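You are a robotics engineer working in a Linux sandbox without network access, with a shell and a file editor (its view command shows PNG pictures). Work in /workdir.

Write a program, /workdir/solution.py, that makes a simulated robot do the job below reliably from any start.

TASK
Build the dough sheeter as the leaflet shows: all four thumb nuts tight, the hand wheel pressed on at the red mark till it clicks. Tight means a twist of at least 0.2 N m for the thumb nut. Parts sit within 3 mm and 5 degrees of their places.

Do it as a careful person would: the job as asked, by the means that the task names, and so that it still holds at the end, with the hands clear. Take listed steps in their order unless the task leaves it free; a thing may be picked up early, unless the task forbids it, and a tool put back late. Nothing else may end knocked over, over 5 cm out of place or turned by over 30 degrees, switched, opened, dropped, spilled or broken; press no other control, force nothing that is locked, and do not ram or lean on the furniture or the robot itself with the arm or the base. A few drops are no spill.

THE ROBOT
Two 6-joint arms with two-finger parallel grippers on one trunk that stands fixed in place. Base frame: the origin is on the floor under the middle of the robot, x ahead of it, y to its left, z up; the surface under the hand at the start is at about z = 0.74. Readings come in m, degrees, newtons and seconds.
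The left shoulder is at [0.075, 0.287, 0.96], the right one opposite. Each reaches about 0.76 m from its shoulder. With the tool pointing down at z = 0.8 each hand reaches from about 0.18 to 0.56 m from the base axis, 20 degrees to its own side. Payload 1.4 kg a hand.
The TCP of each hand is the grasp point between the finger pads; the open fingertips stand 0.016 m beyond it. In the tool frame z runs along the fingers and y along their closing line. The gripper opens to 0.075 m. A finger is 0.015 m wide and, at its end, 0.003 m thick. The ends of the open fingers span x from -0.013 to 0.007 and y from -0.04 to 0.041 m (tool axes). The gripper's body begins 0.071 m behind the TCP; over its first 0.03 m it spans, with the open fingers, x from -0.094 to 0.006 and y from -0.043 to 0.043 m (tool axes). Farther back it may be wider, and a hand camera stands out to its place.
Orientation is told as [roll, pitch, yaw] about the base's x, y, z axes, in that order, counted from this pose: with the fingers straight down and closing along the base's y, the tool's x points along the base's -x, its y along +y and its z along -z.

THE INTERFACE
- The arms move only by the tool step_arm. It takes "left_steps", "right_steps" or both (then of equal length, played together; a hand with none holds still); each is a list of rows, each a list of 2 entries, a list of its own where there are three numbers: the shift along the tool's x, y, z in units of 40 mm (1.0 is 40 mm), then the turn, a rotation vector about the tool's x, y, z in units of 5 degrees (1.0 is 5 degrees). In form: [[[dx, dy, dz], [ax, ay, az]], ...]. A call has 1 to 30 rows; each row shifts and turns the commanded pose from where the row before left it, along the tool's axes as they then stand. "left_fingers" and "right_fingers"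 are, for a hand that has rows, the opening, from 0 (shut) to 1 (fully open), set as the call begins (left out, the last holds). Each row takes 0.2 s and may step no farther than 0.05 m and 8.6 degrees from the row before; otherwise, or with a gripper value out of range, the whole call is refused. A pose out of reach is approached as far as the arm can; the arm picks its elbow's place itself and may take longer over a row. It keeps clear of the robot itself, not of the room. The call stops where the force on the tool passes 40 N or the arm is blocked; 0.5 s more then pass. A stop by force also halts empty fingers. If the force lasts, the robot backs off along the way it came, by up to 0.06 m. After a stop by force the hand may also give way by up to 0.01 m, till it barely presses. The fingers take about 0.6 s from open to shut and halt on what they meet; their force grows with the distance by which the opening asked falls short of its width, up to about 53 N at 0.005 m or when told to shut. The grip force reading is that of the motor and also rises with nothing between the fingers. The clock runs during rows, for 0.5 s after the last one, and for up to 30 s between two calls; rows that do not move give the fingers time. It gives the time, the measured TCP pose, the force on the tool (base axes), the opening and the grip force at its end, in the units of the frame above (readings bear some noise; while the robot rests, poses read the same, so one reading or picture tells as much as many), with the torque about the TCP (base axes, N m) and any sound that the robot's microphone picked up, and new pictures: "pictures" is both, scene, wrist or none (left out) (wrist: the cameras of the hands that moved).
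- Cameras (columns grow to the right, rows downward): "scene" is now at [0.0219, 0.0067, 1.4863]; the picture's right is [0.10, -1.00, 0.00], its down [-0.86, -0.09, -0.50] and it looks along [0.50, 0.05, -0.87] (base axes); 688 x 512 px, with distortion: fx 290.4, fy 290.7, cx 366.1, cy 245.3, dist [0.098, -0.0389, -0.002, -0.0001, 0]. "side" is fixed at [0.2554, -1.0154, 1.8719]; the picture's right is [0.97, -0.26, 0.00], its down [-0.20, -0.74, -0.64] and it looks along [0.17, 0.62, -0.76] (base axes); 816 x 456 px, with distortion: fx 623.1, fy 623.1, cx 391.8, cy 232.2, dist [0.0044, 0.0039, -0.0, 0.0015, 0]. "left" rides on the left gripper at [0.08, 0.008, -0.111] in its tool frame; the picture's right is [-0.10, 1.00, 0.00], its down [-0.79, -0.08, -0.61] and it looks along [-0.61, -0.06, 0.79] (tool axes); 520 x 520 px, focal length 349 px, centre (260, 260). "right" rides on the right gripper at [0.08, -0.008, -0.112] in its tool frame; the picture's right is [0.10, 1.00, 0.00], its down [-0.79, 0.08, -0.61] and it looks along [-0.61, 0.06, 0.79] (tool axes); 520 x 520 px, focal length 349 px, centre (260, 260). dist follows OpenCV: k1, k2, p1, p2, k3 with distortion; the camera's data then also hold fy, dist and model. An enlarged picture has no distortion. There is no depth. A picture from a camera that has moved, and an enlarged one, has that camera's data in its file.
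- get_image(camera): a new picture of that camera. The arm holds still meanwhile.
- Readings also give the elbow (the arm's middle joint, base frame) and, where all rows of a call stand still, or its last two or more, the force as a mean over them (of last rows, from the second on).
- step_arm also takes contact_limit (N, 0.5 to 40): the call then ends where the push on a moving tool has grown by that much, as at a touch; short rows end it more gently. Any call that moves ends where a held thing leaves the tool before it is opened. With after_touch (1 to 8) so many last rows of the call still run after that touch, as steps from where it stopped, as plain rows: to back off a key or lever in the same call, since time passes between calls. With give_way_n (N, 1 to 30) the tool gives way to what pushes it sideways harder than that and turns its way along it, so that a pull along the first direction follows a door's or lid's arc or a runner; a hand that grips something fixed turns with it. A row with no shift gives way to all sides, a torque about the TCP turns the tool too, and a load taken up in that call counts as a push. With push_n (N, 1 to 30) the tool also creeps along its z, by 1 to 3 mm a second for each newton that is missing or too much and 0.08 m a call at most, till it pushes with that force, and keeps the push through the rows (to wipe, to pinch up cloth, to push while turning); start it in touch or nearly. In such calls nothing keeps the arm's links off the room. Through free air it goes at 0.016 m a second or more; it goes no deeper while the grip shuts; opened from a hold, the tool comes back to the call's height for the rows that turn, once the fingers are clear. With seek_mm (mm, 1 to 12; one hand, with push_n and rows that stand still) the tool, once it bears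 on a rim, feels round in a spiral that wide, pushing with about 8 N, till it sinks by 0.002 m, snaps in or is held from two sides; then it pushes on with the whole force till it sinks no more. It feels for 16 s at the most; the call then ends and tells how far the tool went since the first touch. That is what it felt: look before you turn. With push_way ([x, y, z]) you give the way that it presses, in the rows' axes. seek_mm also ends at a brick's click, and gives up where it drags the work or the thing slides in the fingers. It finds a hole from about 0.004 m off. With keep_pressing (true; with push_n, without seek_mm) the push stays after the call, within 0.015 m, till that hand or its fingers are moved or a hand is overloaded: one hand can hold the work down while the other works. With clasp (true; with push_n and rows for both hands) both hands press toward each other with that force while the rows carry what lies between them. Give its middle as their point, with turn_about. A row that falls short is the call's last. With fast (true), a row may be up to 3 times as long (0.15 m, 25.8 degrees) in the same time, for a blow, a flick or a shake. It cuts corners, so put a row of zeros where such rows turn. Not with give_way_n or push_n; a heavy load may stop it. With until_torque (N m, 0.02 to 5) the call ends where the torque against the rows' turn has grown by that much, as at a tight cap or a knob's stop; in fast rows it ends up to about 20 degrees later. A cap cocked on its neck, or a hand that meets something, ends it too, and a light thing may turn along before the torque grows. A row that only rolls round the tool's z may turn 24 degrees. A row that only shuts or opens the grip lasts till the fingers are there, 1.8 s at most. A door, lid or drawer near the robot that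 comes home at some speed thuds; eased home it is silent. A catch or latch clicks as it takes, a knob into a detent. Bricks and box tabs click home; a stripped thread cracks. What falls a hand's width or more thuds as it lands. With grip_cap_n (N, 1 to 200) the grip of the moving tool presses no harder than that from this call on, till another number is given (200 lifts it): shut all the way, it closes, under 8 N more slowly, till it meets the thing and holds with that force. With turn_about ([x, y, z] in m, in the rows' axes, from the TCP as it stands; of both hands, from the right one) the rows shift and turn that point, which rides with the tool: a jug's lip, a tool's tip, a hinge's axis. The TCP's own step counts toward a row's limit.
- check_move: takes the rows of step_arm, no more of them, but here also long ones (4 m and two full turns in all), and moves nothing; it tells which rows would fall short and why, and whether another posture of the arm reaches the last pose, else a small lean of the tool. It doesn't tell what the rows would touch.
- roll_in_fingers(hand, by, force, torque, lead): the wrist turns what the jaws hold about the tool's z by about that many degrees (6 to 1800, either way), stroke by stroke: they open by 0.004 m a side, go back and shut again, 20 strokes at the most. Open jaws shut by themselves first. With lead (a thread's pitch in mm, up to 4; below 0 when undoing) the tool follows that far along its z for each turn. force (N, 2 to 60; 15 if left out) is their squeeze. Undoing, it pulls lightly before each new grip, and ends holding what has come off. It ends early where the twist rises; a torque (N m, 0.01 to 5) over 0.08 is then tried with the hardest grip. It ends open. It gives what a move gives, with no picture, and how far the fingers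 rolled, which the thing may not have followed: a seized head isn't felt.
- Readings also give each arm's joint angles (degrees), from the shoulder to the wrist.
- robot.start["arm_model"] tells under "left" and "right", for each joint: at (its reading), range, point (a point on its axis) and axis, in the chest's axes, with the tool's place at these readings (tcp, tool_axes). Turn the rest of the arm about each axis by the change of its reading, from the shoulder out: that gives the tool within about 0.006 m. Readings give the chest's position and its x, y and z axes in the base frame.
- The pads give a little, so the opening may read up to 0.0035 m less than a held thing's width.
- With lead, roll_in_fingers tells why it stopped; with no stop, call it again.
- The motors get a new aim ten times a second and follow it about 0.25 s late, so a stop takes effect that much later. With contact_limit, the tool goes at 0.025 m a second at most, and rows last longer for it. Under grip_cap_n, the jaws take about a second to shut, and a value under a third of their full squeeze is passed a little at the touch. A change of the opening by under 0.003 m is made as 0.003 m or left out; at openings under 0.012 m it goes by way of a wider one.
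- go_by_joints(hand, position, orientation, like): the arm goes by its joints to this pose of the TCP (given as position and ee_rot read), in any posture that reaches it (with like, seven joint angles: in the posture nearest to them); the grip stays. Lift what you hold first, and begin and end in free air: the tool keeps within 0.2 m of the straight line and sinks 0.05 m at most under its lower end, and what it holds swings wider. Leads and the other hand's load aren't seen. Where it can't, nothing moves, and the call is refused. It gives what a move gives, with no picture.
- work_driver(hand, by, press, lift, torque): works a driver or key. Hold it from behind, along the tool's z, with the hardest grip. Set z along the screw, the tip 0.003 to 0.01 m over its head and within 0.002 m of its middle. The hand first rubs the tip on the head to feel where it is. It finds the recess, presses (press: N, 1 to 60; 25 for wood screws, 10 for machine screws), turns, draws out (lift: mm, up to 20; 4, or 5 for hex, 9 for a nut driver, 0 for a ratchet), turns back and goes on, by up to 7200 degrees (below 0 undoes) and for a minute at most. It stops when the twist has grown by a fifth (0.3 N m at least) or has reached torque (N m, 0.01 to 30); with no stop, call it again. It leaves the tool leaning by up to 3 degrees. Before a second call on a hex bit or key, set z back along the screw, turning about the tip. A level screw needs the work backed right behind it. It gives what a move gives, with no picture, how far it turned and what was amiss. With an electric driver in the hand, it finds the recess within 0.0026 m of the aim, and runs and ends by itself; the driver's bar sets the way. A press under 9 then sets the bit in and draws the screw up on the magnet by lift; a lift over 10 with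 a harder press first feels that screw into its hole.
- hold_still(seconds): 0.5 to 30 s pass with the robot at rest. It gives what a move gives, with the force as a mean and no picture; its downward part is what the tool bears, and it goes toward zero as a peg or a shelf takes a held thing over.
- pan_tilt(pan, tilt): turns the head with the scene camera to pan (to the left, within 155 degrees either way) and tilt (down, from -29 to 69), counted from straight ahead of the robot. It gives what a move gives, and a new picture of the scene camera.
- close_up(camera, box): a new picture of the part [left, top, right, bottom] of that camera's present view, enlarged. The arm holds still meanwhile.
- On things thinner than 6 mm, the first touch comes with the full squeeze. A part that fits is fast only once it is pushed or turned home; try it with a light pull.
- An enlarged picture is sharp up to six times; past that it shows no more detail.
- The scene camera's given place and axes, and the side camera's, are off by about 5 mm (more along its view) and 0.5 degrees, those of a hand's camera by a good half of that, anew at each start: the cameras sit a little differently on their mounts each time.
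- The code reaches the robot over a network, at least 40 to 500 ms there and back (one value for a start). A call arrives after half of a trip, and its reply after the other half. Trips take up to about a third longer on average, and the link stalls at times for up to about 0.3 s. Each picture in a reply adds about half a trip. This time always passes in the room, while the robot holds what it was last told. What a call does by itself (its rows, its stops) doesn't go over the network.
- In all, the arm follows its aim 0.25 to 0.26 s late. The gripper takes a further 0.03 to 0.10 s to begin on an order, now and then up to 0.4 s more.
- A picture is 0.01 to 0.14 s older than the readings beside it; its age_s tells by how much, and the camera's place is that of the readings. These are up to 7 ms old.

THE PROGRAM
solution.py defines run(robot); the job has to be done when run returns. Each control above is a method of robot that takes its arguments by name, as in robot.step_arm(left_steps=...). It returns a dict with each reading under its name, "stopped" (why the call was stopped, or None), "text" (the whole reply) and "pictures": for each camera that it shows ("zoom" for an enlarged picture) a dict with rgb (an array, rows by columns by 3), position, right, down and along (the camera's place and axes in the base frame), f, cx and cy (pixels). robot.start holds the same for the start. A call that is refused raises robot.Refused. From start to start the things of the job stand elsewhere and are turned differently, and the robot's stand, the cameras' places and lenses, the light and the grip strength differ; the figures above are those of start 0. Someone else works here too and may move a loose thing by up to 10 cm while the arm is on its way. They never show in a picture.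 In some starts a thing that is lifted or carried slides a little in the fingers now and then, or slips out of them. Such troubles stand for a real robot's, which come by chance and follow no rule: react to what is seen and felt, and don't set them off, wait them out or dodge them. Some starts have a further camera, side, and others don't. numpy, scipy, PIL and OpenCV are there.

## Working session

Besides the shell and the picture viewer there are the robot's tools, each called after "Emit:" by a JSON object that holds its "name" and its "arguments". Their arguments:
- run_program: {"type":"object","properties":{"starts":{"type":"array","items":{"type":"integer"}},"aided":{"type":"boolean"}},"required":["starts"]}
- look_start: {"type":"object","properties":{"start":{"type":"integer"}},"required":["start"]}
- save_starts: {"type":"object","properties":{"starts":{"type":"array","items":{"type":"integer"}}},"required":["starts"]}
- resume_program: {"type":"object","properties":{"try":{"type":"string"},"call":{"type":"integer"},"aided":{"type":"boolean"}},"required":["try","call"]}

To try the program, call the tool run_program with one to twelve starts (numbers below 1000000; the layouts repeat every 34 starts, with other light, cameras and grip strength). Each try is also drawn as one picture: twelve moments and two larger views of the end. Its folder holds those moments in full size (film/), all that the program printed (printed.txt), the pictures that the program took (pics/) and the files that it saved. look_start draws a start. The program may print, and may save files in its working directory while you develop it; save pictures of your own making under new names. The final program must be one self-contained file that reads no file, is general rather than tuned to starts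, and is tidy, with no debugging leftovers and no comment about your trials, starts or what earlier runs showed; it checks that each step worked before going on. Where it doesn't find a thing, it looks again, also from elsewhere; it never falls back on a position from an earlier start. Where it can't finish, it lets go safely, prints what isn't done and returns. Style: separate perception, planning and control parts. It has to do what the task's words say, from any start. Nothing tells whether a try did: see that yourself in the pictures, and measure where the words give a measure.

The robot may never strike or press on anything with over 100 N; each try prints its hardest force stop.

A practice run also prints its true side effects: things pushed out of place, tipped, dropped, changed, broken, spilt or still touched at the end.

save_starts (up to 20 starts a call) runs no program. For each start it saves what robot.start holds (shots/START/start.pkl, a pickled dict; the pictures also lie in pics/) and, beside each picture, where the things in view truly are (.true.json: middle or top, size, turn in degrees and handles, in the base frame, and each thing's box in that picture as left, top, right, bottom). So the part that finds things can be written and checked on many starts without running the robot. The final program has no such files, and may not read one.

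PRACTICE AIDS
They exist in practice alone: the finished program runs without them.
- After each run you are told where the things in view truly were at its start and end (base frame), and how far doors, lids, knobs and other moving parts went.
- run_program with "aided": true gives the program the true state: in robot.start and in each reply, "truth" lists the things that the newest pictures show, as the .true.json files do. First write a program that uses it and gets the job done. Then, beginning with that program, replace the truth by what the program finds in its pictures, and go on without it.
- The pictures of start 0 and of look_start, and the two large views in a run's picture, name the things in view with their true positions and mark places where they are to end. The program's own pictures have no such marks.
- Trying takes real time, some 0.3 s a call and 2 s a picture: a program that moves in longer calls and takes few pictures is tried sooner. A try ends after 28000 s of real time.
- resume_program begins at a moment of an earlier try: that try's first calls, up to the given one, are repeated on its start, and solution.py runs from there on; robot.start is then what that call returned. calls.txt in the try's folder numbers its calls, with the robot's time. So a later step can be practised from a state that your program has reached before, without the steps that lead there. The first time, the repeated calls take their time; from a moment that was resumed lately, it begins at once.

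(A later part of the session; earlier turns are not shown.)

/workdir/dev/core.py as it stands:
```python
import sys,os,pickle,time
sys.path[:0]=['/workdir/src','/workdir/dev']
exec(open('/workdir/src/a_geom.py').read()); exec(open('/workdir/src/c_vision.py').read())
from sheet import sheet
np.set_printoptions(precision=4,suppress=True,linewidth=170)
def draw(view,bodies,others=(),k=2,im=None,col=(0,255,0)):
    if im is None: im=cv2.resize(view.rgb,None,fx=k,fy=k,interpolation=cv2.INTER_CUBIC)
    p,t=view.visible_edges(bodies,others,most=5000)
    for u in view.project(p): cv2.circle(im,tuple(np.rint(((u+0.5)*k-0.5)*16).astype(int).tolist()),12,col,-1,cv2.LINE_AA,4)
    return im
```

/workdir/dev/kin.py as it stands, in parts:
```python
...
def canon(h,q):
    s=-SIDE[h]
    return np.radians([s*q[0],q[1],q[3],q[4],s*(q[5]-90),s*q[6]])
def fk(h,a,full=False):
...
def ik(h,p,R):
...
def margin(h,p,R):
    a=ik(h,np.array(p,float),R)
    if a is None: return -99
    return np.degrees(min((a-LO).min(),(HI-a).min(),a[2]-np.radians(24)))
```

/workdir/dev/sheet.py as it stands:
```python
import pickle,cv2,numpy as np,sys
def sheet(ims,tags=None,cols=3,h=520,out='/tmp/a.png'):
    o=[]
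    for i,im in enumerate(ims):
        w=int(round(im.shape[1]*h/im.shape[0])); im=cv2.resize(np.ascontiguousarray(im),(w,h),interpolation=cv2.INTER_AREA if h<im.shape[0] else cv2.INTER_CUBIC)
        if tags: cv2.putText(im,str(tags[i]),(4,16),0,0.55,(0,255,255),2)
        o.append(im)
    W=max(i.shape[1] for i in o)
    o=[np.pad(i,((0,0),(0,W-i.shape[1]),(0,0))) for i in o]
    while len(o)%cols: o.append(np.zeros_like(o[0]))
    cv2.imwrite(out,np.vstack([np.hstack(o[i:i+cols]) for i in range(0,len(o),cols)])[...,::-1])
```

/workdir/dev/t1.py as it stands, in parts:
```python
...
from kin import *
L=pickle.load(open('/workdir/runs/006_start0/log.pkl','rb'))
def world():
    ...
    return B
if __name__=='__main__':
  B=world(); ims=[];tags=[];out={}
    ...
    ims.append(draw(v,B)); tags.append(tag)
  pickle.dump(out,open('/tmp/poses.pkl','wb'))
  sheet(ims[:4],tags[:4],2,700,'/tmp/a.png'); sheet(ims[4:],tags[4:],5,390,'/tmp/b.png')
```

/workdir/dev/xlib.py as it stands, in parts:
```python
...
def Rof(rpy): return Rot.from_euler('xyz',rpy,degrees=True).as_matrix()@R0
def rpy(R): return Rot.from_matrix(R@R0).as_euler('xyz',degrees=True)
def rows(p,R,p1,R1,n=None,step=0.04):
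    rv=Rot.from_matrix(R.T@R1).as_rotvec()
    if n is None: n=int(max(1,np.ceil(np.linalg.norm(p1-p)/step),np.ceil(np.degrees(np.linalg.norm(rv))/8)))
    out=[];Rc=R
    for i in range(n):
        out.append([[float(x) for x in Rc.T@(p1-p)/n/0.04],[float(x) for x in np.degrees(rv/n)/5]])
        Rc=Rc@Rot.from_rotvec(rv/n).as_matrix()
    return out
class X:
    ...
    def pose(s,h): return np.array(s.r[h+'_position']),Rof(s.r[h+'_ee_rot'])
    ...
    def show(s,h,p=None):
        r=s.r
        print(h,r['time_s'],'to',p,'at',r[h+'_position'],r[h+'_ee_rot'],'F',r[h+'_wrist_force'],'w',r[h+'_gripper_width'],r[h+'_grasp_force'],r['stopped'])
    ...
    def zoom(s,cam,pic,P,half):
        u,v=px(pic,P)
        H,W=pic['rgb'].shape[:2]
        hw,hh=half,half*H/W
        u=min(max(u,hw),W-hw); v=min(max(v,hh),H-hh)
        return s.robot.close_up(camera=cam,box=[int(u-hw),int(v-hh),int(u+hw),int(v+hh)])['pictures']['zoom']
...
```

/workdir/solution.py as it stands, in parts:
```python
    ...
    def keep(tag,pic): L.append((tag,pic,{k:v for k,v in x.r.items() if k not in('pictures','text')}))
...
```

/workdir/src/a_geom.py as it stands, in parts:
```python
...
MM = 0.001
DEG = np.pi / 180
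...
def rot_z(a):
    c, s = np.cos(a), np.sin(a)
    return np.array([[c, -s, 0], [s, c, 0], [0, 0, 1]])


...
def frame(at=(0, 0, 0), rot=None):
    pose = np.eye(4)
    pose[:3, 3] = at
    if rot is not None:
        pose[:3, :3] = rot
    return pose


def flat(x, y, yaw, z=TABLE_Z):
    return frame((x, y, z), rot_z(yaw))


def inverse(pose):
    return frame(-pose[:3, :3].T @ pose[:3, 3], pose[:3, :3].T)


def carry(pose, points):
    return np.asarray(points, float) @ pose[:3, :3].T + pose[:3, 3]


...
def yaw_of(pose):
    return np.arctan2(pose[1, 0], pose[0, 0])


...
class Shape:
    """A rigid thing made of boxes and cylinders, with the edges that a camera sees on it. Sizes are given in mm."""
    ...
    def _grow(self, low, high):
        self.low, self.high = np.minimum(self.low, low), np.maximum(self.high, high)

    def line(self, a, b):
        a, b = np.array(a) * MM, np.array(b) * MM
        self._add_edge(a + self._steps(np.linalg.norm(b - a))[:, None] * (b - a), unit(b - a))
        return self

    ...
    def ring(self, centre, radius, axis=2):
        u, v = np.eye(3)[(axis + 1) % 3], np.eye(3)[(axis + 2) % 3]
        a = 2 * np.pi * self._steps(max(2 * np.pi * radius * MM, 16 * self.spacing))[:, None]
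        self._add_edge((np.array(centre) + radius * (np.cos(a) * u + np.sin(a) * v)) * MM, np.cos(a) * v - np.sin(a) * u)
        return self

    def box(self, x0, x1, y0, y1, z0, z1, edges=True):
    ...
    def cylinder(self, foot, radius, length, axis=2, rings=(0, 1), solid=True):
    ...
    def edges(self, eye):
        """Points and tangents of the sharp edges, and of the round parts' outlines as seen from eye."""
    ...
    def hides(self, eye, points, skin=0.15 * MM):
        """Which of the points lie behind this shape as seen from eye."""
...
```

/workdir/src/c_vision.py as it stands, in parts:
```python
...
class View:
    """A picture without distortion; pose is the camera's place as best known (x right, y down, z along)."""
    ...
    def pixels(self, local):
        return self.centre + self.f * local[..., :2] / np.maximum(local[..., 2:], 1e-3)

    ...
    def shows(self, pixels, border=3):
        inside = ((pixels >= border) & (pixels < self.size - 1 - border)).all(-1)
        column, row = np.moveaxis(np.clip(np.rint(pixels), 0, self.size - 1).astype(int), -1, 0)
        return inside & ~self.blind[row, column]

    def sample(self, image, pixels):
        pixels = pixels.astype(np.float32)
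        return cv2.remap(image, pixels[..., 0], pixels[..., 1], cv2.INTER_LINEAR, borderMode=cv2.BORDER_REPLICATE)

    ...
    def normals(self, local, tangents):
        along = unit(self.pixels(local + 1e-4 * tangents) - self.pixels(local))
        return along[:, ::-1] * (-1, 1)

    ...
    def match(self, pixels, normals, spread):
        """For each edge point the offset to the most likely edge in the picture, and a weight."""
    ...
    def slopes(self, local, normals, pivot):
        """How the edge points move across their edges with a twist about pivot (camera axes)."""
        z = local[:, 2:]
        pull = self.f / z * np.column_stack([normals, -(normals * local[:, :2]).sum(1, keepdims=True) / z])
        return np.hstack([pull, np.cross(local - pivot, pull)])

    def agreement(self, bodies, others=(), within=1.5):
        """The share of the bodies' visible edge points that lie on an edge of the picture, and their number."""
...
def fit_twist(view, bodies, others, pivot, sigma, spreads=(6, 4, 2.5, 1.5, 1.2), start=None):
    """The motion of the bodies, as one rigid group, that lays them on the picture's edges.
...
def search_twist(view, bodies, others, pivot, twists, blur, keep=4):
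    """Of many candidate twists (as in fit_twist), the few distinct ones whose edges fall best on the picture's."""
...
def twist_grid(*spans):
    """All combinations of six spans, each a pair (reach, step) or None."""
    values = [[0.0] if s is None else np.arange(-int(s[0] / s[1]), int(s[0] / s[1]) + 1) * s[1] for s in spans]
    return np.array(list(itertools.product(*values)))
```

View /tmp/a.png

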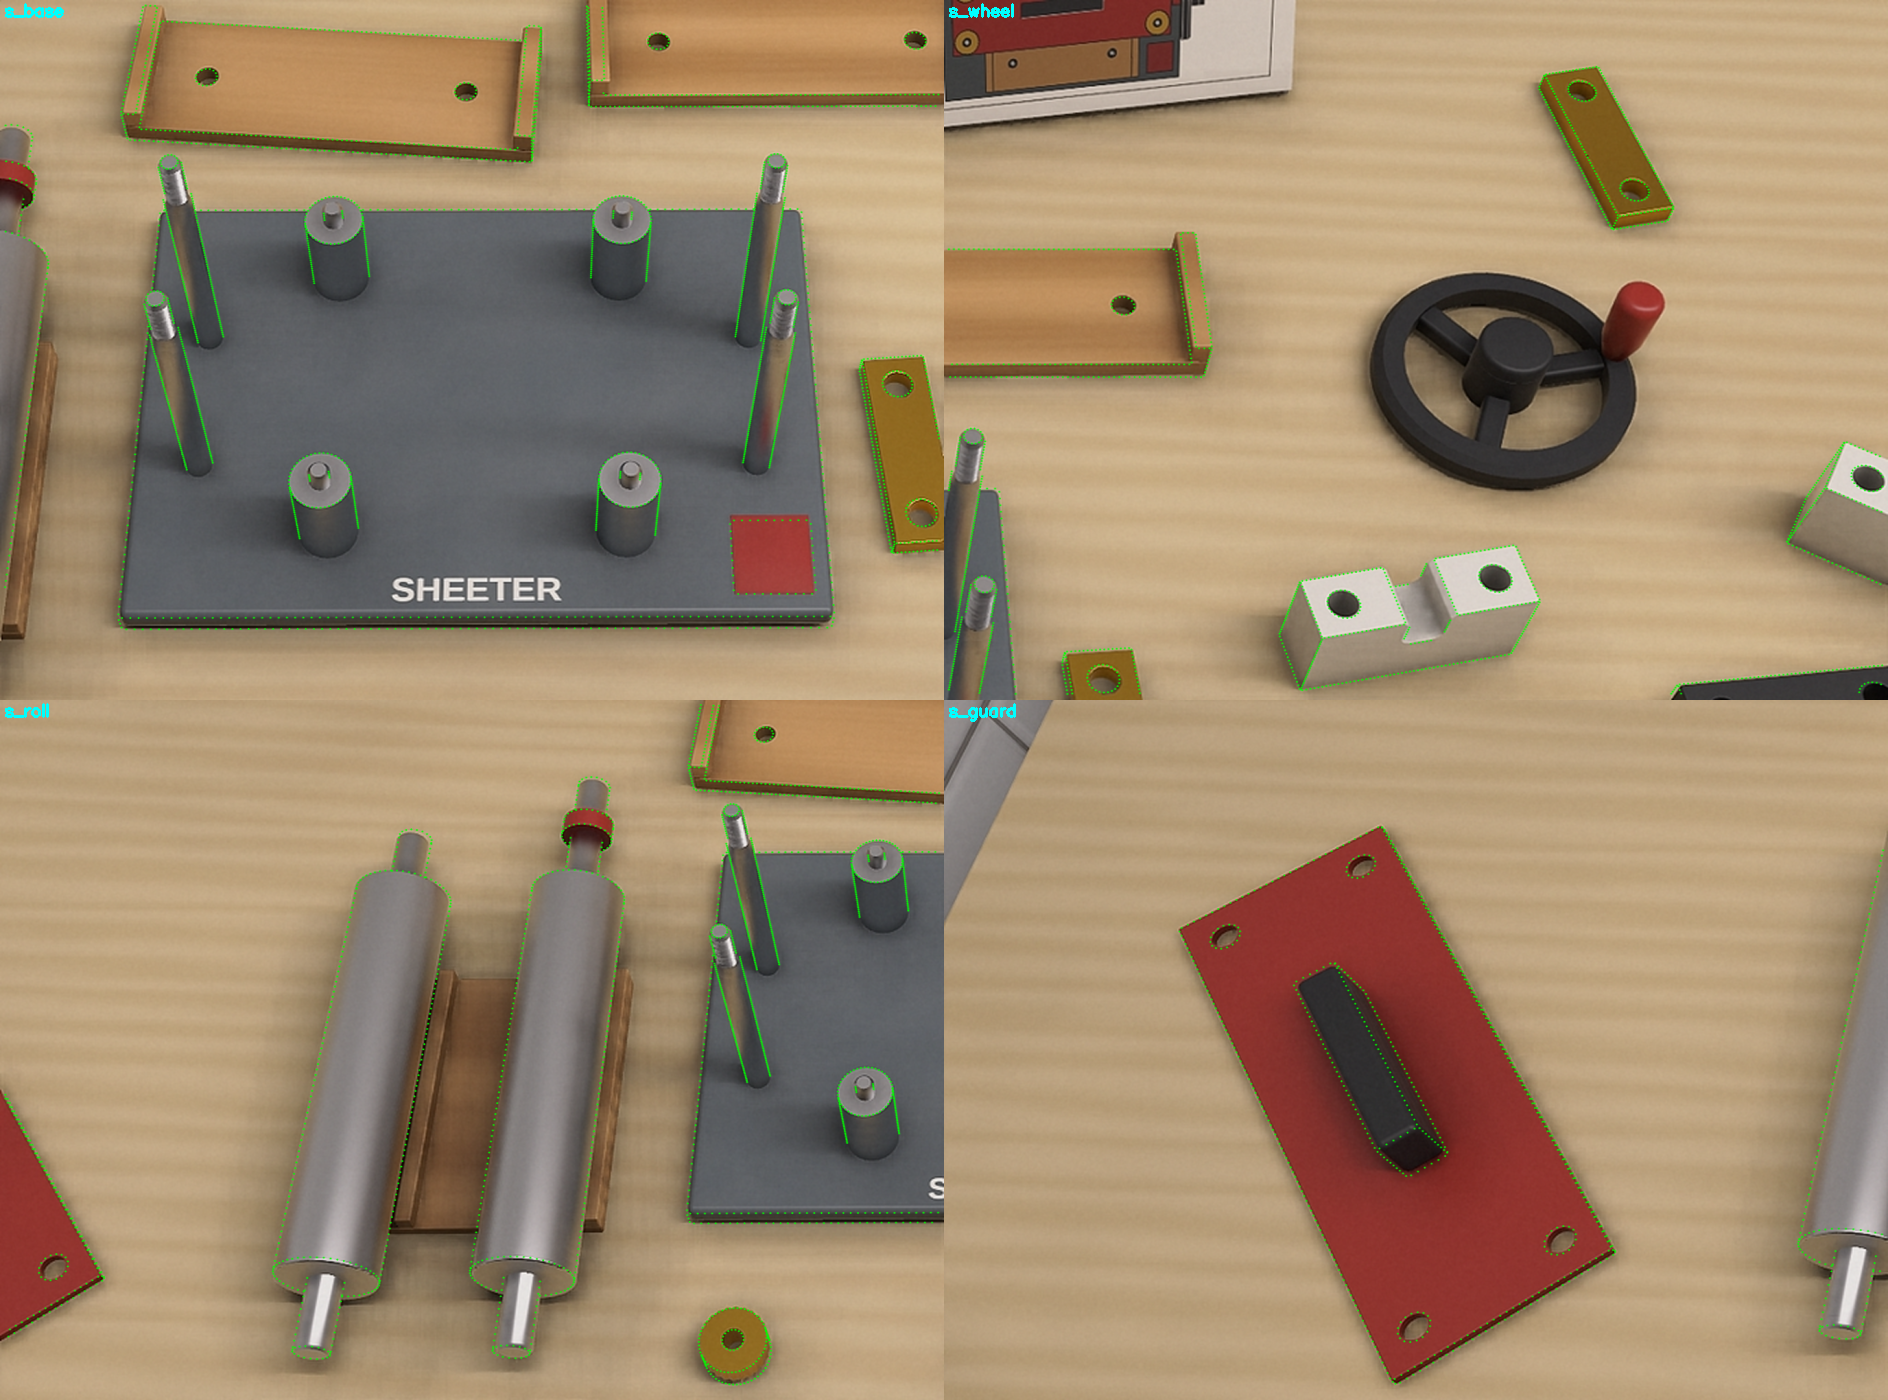

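```bash
cd /workdir/dev; cat >> models0.py <<'E'
def wheel(R=51,z0=1,R1=49,t=11,r=39.5,zi=1,hr=13,H=33,kr=7.5,kx=44.5,kh=48,sw=4.5,st=10):
    s=Shape(2).ring((0,0,t),R1).ring((0,0,z0),R).ring((0,0,t),r).ring((0,0,zi),r).cylinder((0,0,t),hr,H-t,rings=(1,))
    s.cylinder((kx,0,t+5),kr,kh-t-5,rings=(1,))
    for k in range(3):
        Rz=rot_z(k*120*DEG)
        for b in (-1,1): s.line(Rz@(hr+2,b*sw,st),Rz@(r-1,b*sw,st))
    for k in range(40):
        a=k*9*DEG; s.cylinders.append((np.array([45*np.cos(a),45*np.sin(a),1.5])*MM,4.8*MM,9*MM,2))
    s._grow(np.array([-.052,-.052,0]),np.array([.052,.052,.05]))
    return s
def cradle(L=60,y0=-63,y1=63,t=5,h=14,w=6,a=18):
    s=Shape(2.5).box(-L,L,y0,y1,0,t)
    s.box(-L,L,y0,y0+w,t,h).box(-L,L,a-w,a,t,h)
    return s
E
cat > t2.py <<'E'
from core import *
import models0 as M, inspect
from t1 import world,L
poses=pickle.load(open('/tmp/poses.pkl','rb'))
m=np.zeros((520,520),np.uint8)
cv2.fillPoly(m,[np.array([(0,370),(165,195),(180,205),(175,375),(335,375),(335,215),(355,195),(520,360),(520,520),(0,520)])],1)
m=cv2.dilate(m,np.ones((21,21)))
V={}
for tag,pic,r in L:
    if tag=='scene': continue
    v=View(pic)
    if '_z' in tag:
        par=[k for k in poses if k.startswith(tag.split('_')[0]+'_')][0]; p=V[par]
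        v.pose=p.pose@inverse(p.given)@v.given
        yy,xx=np.mgrid[:520,:520]; d=np.dstack([(xx-v.centre[0])/v.f,(yy-v.centre[1])/v.f,np.ones((520,520))])@(inverse(p.given)@v.given)[:3,:3].T
        v.blind=p.sample(m,p.pixels(d))>0
    else:
        v.pose=poses[tag]
        if not tag.startswith('s_'): v.blind=m>0
    V[tag]=v
B=world()
def dims(fn,free,places,fixed={},views=None,show=None):
    d={k:p.default for k,p in inspect.signature(fn).parameters.items()}; d.update(fixed)
    obs=[]
    for tag,v in V.items():
        for at in places:
            oth=[b for b in B if np.linalg.norm(b[1][:3,3]-at[:3,3])>0.02]
            sc,n=v.agreement([(fn(**d),at)],oth,4)
            if n>60 and sc>0.5: obs.append([tag,v,at.copy(),oth,at])
    for spread in (6,4,3,2,1.5,1.5):
        S=fn(**d); H=np.eye(len(free))*0.05; g=np.zeros(len(free))
        Sd=[fn(**{**d,k:d[k]+1e-3}) for k in free]
        for o in obs:
            tag,v,at,oth,at0=o
            sig=[.002,.002,.001,.004,.004,.02]
            mo,_=fit_twist(v,[(S,at)],oth,frame(at0[:3,3]),sig,spreads=(spread,),start=None); o[2]=at=mo@at
            eye=carry(inverse(at),v.pose[:3,3]); p,t=S.edges(eye); C=inverse(v.pose)@at
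            loc=carry(C,p); keep=v.shows(v.pixels(loc))&~S.hides(eye,p)&(loc[:,2]>0.02)
            for s2,a2 in oth: keep&=~s2.hides(carry(inverse(a2),v.pose[:3,3]),carry(inverse(a2)@at,p))
            if keep.sum()<20: continue
            loc=loc[keep]; n=v.normals(loc,t[keep]@C[:3,:3].T); off,w=v.match(v.pixels(loc),n,spread)
            w=w/(1+(off/(0.6*spread))**2)**2/4
            J=v.slopes(loc,n,C[:3,3])@np.kron(np.eye(2),inverse(v.pose)[:3,:3])*sig
            D=[]
            for s2 in Sd:
                p2=s2.edges(eye)[0]
                D.append(((v.pixels(carry(C,p2[keep]))-v.pixels(loc))*n).sum(1)/1e-3 if len(p2)==len(p) else np.zeros(len(loc)))
            D=np.array(D).T
            A=np.linalg.inv(J.T@(J*w[:,None])+np.eye(6)); X=D.T@(J*w[:,None])
            H+=D.T@(D*w[:,None])-X@A@X.T; g+=D.T@(w*off)-X@A@(J.T@(w*off))
        st=np.linalg.solve(H,g)
        for k,s in zip(free,st): d[k]+=s+1e-2*np.pi*0.01
    sd=np.sqrt(np.diag(np.linalg.inv(H)))
    print(fn.__name__,len(obs),' '.join(f'{k}={d[k]:.2f}({s:.2f})' for k,s in zip(free,sd)))
    if show:
        ims=[];tg=[]
        for tag,v,at,oth,_ in obs:
            if tag in show: ims.append(draw(v,[(fn(**d),at)],oth)); tg.append(tag)
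        return ims,tg
    return obs
if __name__=='__main__':
    dims(M.base,'t sx sy px py ph pin pr pinr sr tr top tip mx my m hx hy'.split()[:-2],[B[0][1]])
    dims(M.base,'t ph pin pr pinr sr tr top tip mx my m hx hy'.split(),[B[0][1]])
    dims(M.block,'hx hr n nd c H W'.split(),[b[1] for b in B[1:5]])
    dims(M.bar,'hx hr H W'.split(),[b[1] for b in B[5:7]])
    dims(M.bar,'hx hr H W'.split(),[b[1] for b in B[7:9]],{'H':16})
    dims(M.board,'W t H lip hx hr hy'.split(),[b[1] for b in B[9:11]])
    dims(M.roller,'L r sr e'.split(),[B[11][1]])
    dims(M.roller,'r sr e c0 c1 cr e2'.split(),[B[12][1]],{'drive':1})
    dims(M.guard,'W t H hl hw hx hy hr'.split(),[B[13][1]])
    dims(M.nut,'r H hr'.split(),[b[1] for b in B[14:]])
    v=V['s_wheel']; at=flat(.605,-.285,0); W=M.wheel(); piv=frame(at[:3,3])
    s=search_twist(v,[(W,at)],(),piv,twist_grid((.03,.002),(.03,.002),None,None,None,(3.14,.08)),2)[0]
    mo,_=fit_twist(v,[(W,at)],(),piv,[.02,.02,0,0,0,9],start=s); at=mo@at; print(at[:3,3],yaw_of(at)/DEG)
    ims,tg=dims(M.wheel,'R z0 R1 t r zi hr H kr kx kh sw st'.split(),[at],show=('s_wheel','wheel_z0','wheel2_z0'))
    sheet(ims,tg,3,640)
E
time python3 t2.py
```

```text
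base 23 t=9.96(0.17) sx=28.13(0.05) sy=105.43(0.05) px=56.25(0.06) py=55.20(0.05) ph=51.44(0.18) pin=59.00(4.47) pr=10.98(0.03) pinr=4.05(0.11) sr=4.93(0.02) tr=3.94(0.05) top=127.62(0.24) tip=2.94(0.05) mx=-65.84(0.18) my=-109.95(0.26) m=15.91(0.15)
base 23 t=10.38(0.18) ph=51.69(0.18) pin=59.00(4.47) pr=10.94(0.03) pinr=4.03(0.11) sr=4.91(0.02) tr=3.93(0.05) top=127.59(0.25) tip=2.93(0.05) mx=-65.58(0.17) my=-109.50(0.26) m=15.85(0.15) hx=89.58(0.06) hy=129.43(0.07)
block 22 hx=28.04(0.10) hr=5.13(0.07) n=7.89(0.17) nd=14.80(0.38) c=-0.21(0.20) H=35.66(0.18) W=12.01(0.04)
bar 19 hx=28.03(0.12) hr=5.43(0.08) H=7.02(0.15) W=11.92(0.05)
bar 5 hx=28.20(0.20) hr=5.25(0.14) H=15.20(0.25) W=11.78(0.06)
board 37 W=28.97(0.05) t=7.23(0.08) H=16.91(0.11) lip=7.62(0.07) hx=55.09(0.12) hr=4.32(0.08) hy=0.12(0.12)
roller 10 L=90.63(0.26) r=19.84(0.07) sr=6.75(0.10) e=120.53(0.32)
roller 15 r=19.96(0.05) sr=6.90(0.06) e=120.16(0.37) c0=120.17(0.17) c1=129.15(0.20) cr=10.68(0.11) e2=148.18(0.33)
guard 4 W=42.15(0.08) t=2.87(0.34) H=25.46(0.63) hl=43.83(0.38) hw=7.87(0.10) hx=104.97(0.20) hy=28.08(0.16) hr=5.13(0.12)
nut 6 r=13.22(0.09) H=13.09(0.63) hr=3.92(0.17)
[ 0.5945 -0.3091  0.74  ] 40.5207753634969
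wheel 13 R=49.92(0.14) z0=2.08(0.52) R1=49.11(0.14) t=10.53(0.49) r=39.12(0.09) zi=2.43(0.52) hr=13.56(0.13) H=29.27(0.64) kr=4.51(1.14) kx=44.62(1.20) kh=51.52(1.92) sw=4.48(0.07) st=8.37(0.50)
real	0m39.921s
user	0m39.335s
sys	0m0.707s
```

View /tmp/a.png

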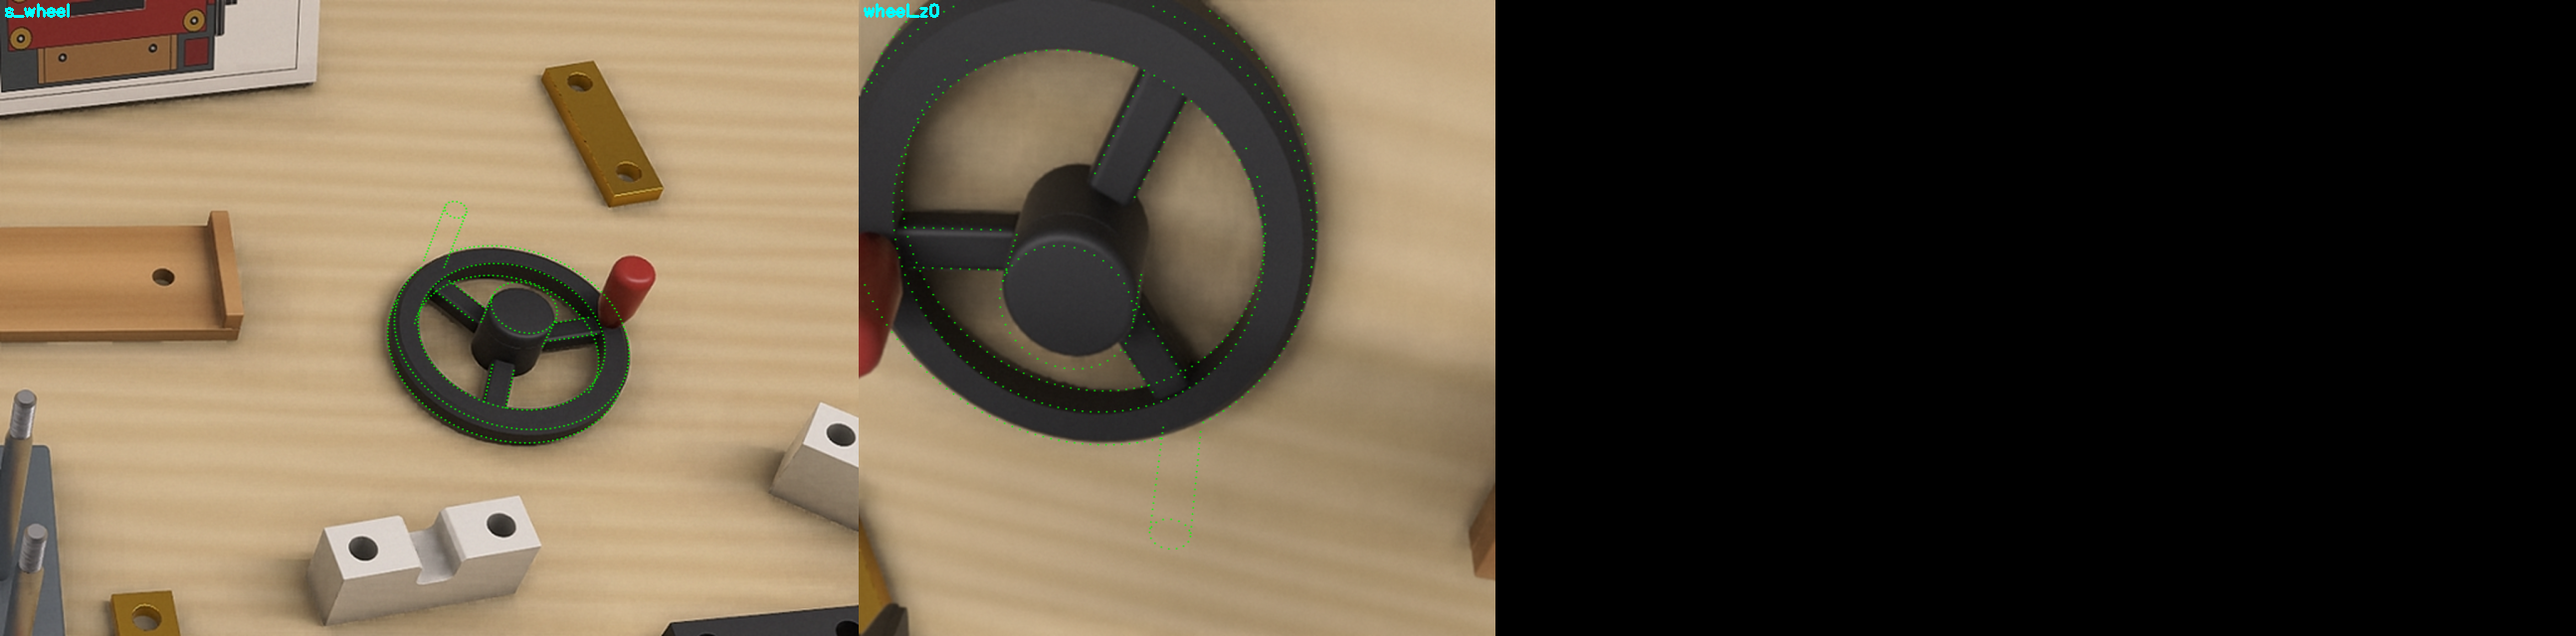

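```bash
cd /workdir/dev; cat > t3.py <<'E'
from t2 import *
at=flat(.5945,-.3091,(40.5-120)*DEG)
B.append((M.wheel(),at))
for tag in ('wheel2_right','wheel_right'):
    v=V[tag]; mo,_=fit_twist(v,B,(),v.pose,[.005]*3+[.02]*3); v.pose=inverse(mo)@v.pose
    z=V[tag.split('_')[0]+'_z0']; z.pose=v.pose@inverse(v.given)@z.given
ims,tg=dims(M.wheel,'R z0 R1 t r zi hr H kr kx kh sw st'.split(),[at],dict(R=50,z0=2,R1=49,t=10.5,r=39,zi=2,hr=12.5,H=28,kh=42,st=8.5),show=('s_wheel','wheel_z0','wheel2_z0'))
v=V['s_roll']; at=flat(.416,.2475,0)
ims.append(draw(v,[(M.cradle(),at)],B)[100:900,400:1100]); tg.append('cr')
sheet(ims,tg,2,600)
E
time python3 t3.py; python3 - <<'E'
import sys; sys.path.insert(0,'/workdir/dev')
from core import *
L=pickle.load(open('/workdir/runs/005_start0/log.pkl','rb'))
L2=pickle.load(open('/workdir/runs/006_start0/log.pkl','rb'))
ims=[L[0][1]['rgb'],L[6][1]['rgb'],[l for l in L2 if l[0]=='guard_left'][0][1]['rgb']]
o=[]
for im in ims:
    im=cv2.resize((255*(im/255.)**0.55).astype(np.uint8)[180:520],None,fx=2,fy=2,interpolation=cv2.INTER_CUBIC)
    for x in range(0,520,50): cv2.line(im,(2*x,0),(2*x,8),(255,0,0),1); cv2.putText(im,str(x),(2*x,22),0,.45,(255,0,0),1)
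    for y in range(200,520,50): cv2.line(im,(0,2*y-360),(8,2*y-360),(255,0,0),1); cv2.putText(im,str(y),(10,2*y-356),0,.45,(255,0,0),1)
    o.append(im)
sheet(o,None,2,680,'/tmp/b.png')
E
```

```text
wheel 15 R=49.88(0.12) z0=2.02(0.49) R1=49.07(0.12) t=10.52(0.45) r=39.04(0.08) zi=2.05(0.48) hr=13.48(0.08) H=25.17(0.46) kr=8.21(0.09) kx=44.06(0.15) kh=42.88(0.49) sw=4.46(0.06) st=8.17(0.46)
real	0m5.213s
user	0m5.115s
sys	0m0.317s
```

View /tmp/a.png

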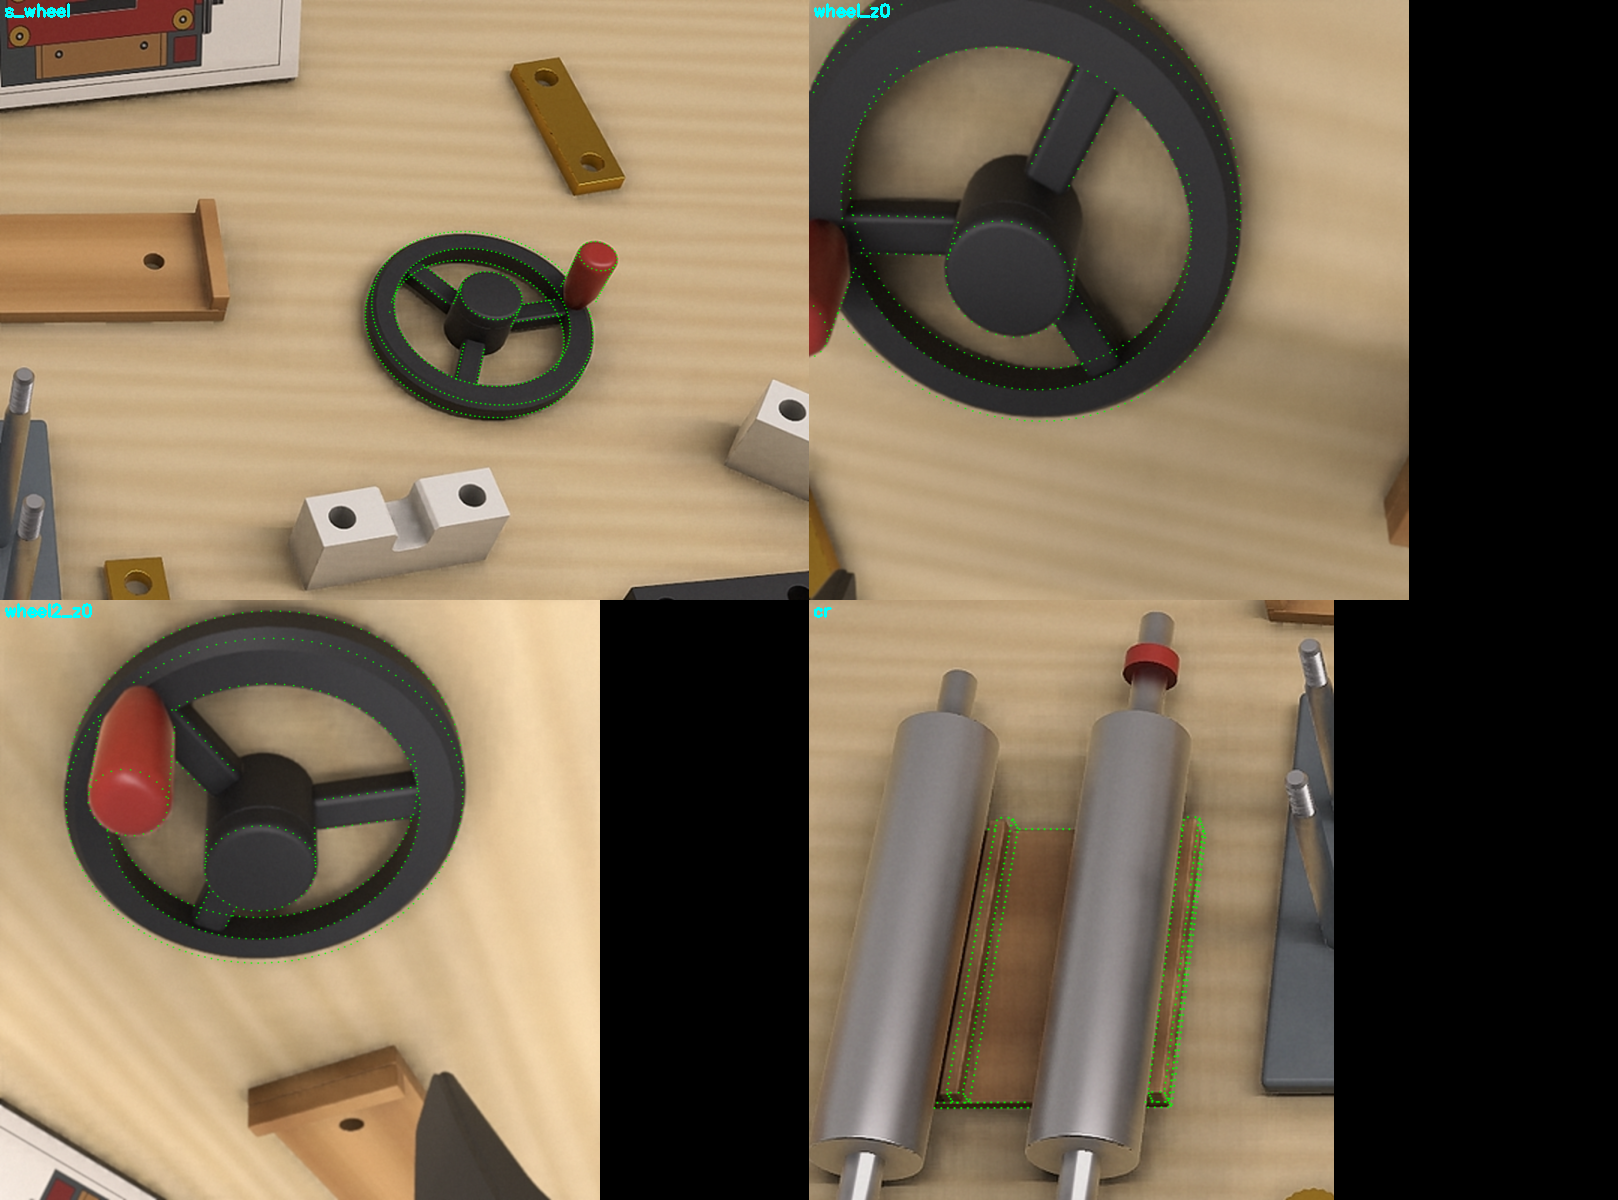

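View /tmp/b.png

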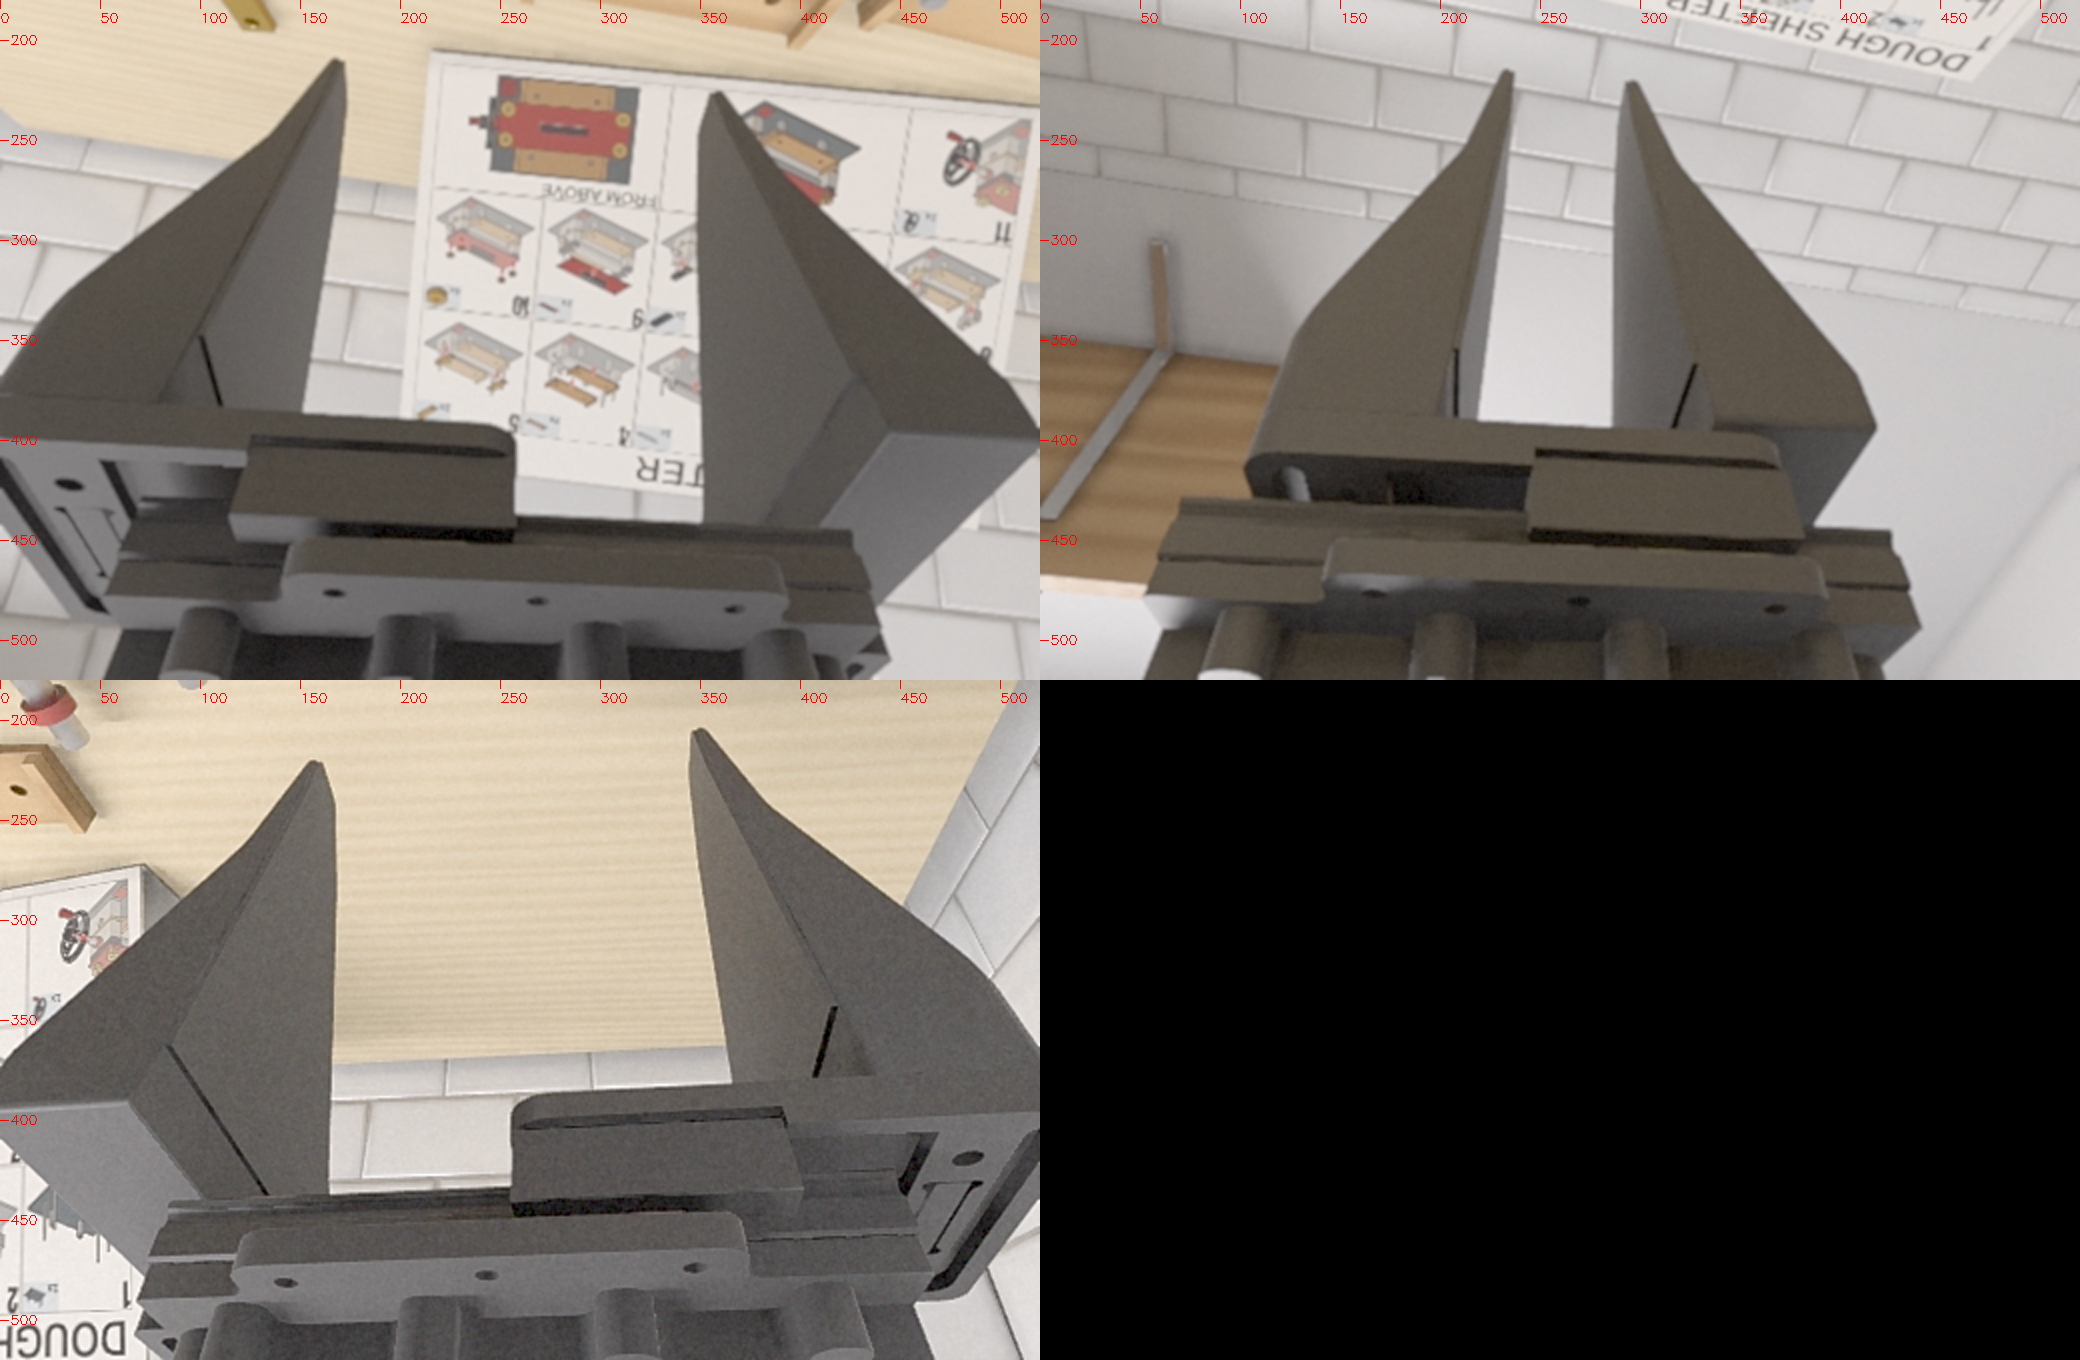

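```bash
cd /workdir; cat >> dev/xlib.py <<'E'
from kin import fk,ik,canon,margin
def jrows(h,r,p,R,n=None):
    a0=canon(h,r[h+'_joint angles']); a1=ik(h,np.array(p,float),R)
    for n in ([n] if n else range(1,31)):
        P=[fk(h,a0+(a1-a0)*k/n) for k in range(n+1)]
        out=[rows(*P[k],*P[k+1],1)[0] for k in range(n)]
        if max(np.linalg.norm(o[0])*0.04/0.045 for o in out)<1 and max(np.linalg.norm(o[1])*5/8 for o in out)<1: break
    return out
E
cat > solution.py <<'E'
import sys,os
sys.path.insert(0,'/workdir/dev')
from xlib import *
def run(robot):
    x=X(robot); L=[]; t0=time.time()
    def keep(tag,pic): L.append((tag,pic,{k:v for k,v in x.r.items() if k not in('pictures','text')}))
    def jgo(h,p,e,**kw):
        x.r=robot.step_arm(**{h+'_steps':jrows(h,x.r,p,Rof(e))},**kw); return x.r
    def park(h):
        s=1 if h=='left' else -1
        jgo(h,[0.07,s*0.5,1.0],[0,0,s*88])
    for h in ('left','right'):
        p,R=x.pose(h)
        if p[2]<0.95: jgo(h,[p[0]-0.05,p[1],1.0],[0,0,0])
        park(h)
    x.r=robot.pan_tilt(pan=8,tilt=56); sc=x.r['pictures']['scene']; keep('scene',sc)
    for X_ in (0.35,0.62):
        for Y in (0.58,0.28,-0.04,-0.36):
            keep('s_%.2f_%.2f'%(X_,Y),x.zoom('scene',sc,[X_,Y,0.74],sc['f']*0.3))
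    rng=np.random.default_rng(int(sc['f']*10))
    for h,s in (('left',1),('right',-1)):
        jgo(h,[0.35,s*0.3,0.98],[0,-10,0])
        for i in range(NP):
            while 1:
                p=[rng.uniform(0.35,0.6),rng.uniform(0.0,0.5) if s>0 else rng.uniform(-0.35,0.15),rng.uniform(0.92,0.96)]
                if p[1]<-0.2: p[2]-=0.06
                R=Rot.from_euler('z',rng.uniform(-100,100),degrees=True).as_matrix()@Rof([0,-rng.uniform(0,30),0])
                R=Rot.from_euler('y',-rng.uniform(0,15),degrees=True).as_matrix()@R
                if margin(h,p,R)>5: break
            r=jgo(h,p,rpy(R),pictures='wrist',**{h+'_fingers':[1,0.35,0.0,0.6][i%4]}); keep('c%d_%s'%(i,h),r['pictures'][h]); x.show(h,np.array(p))
        jgo(h,[0.35,s*0.3,0.98],[0,-10,0]); park(h)
    pickle.dump(L,open('log.pkl','wb')); print(time.time()-t0)
NP=14
E
```

```text
(no output)
```

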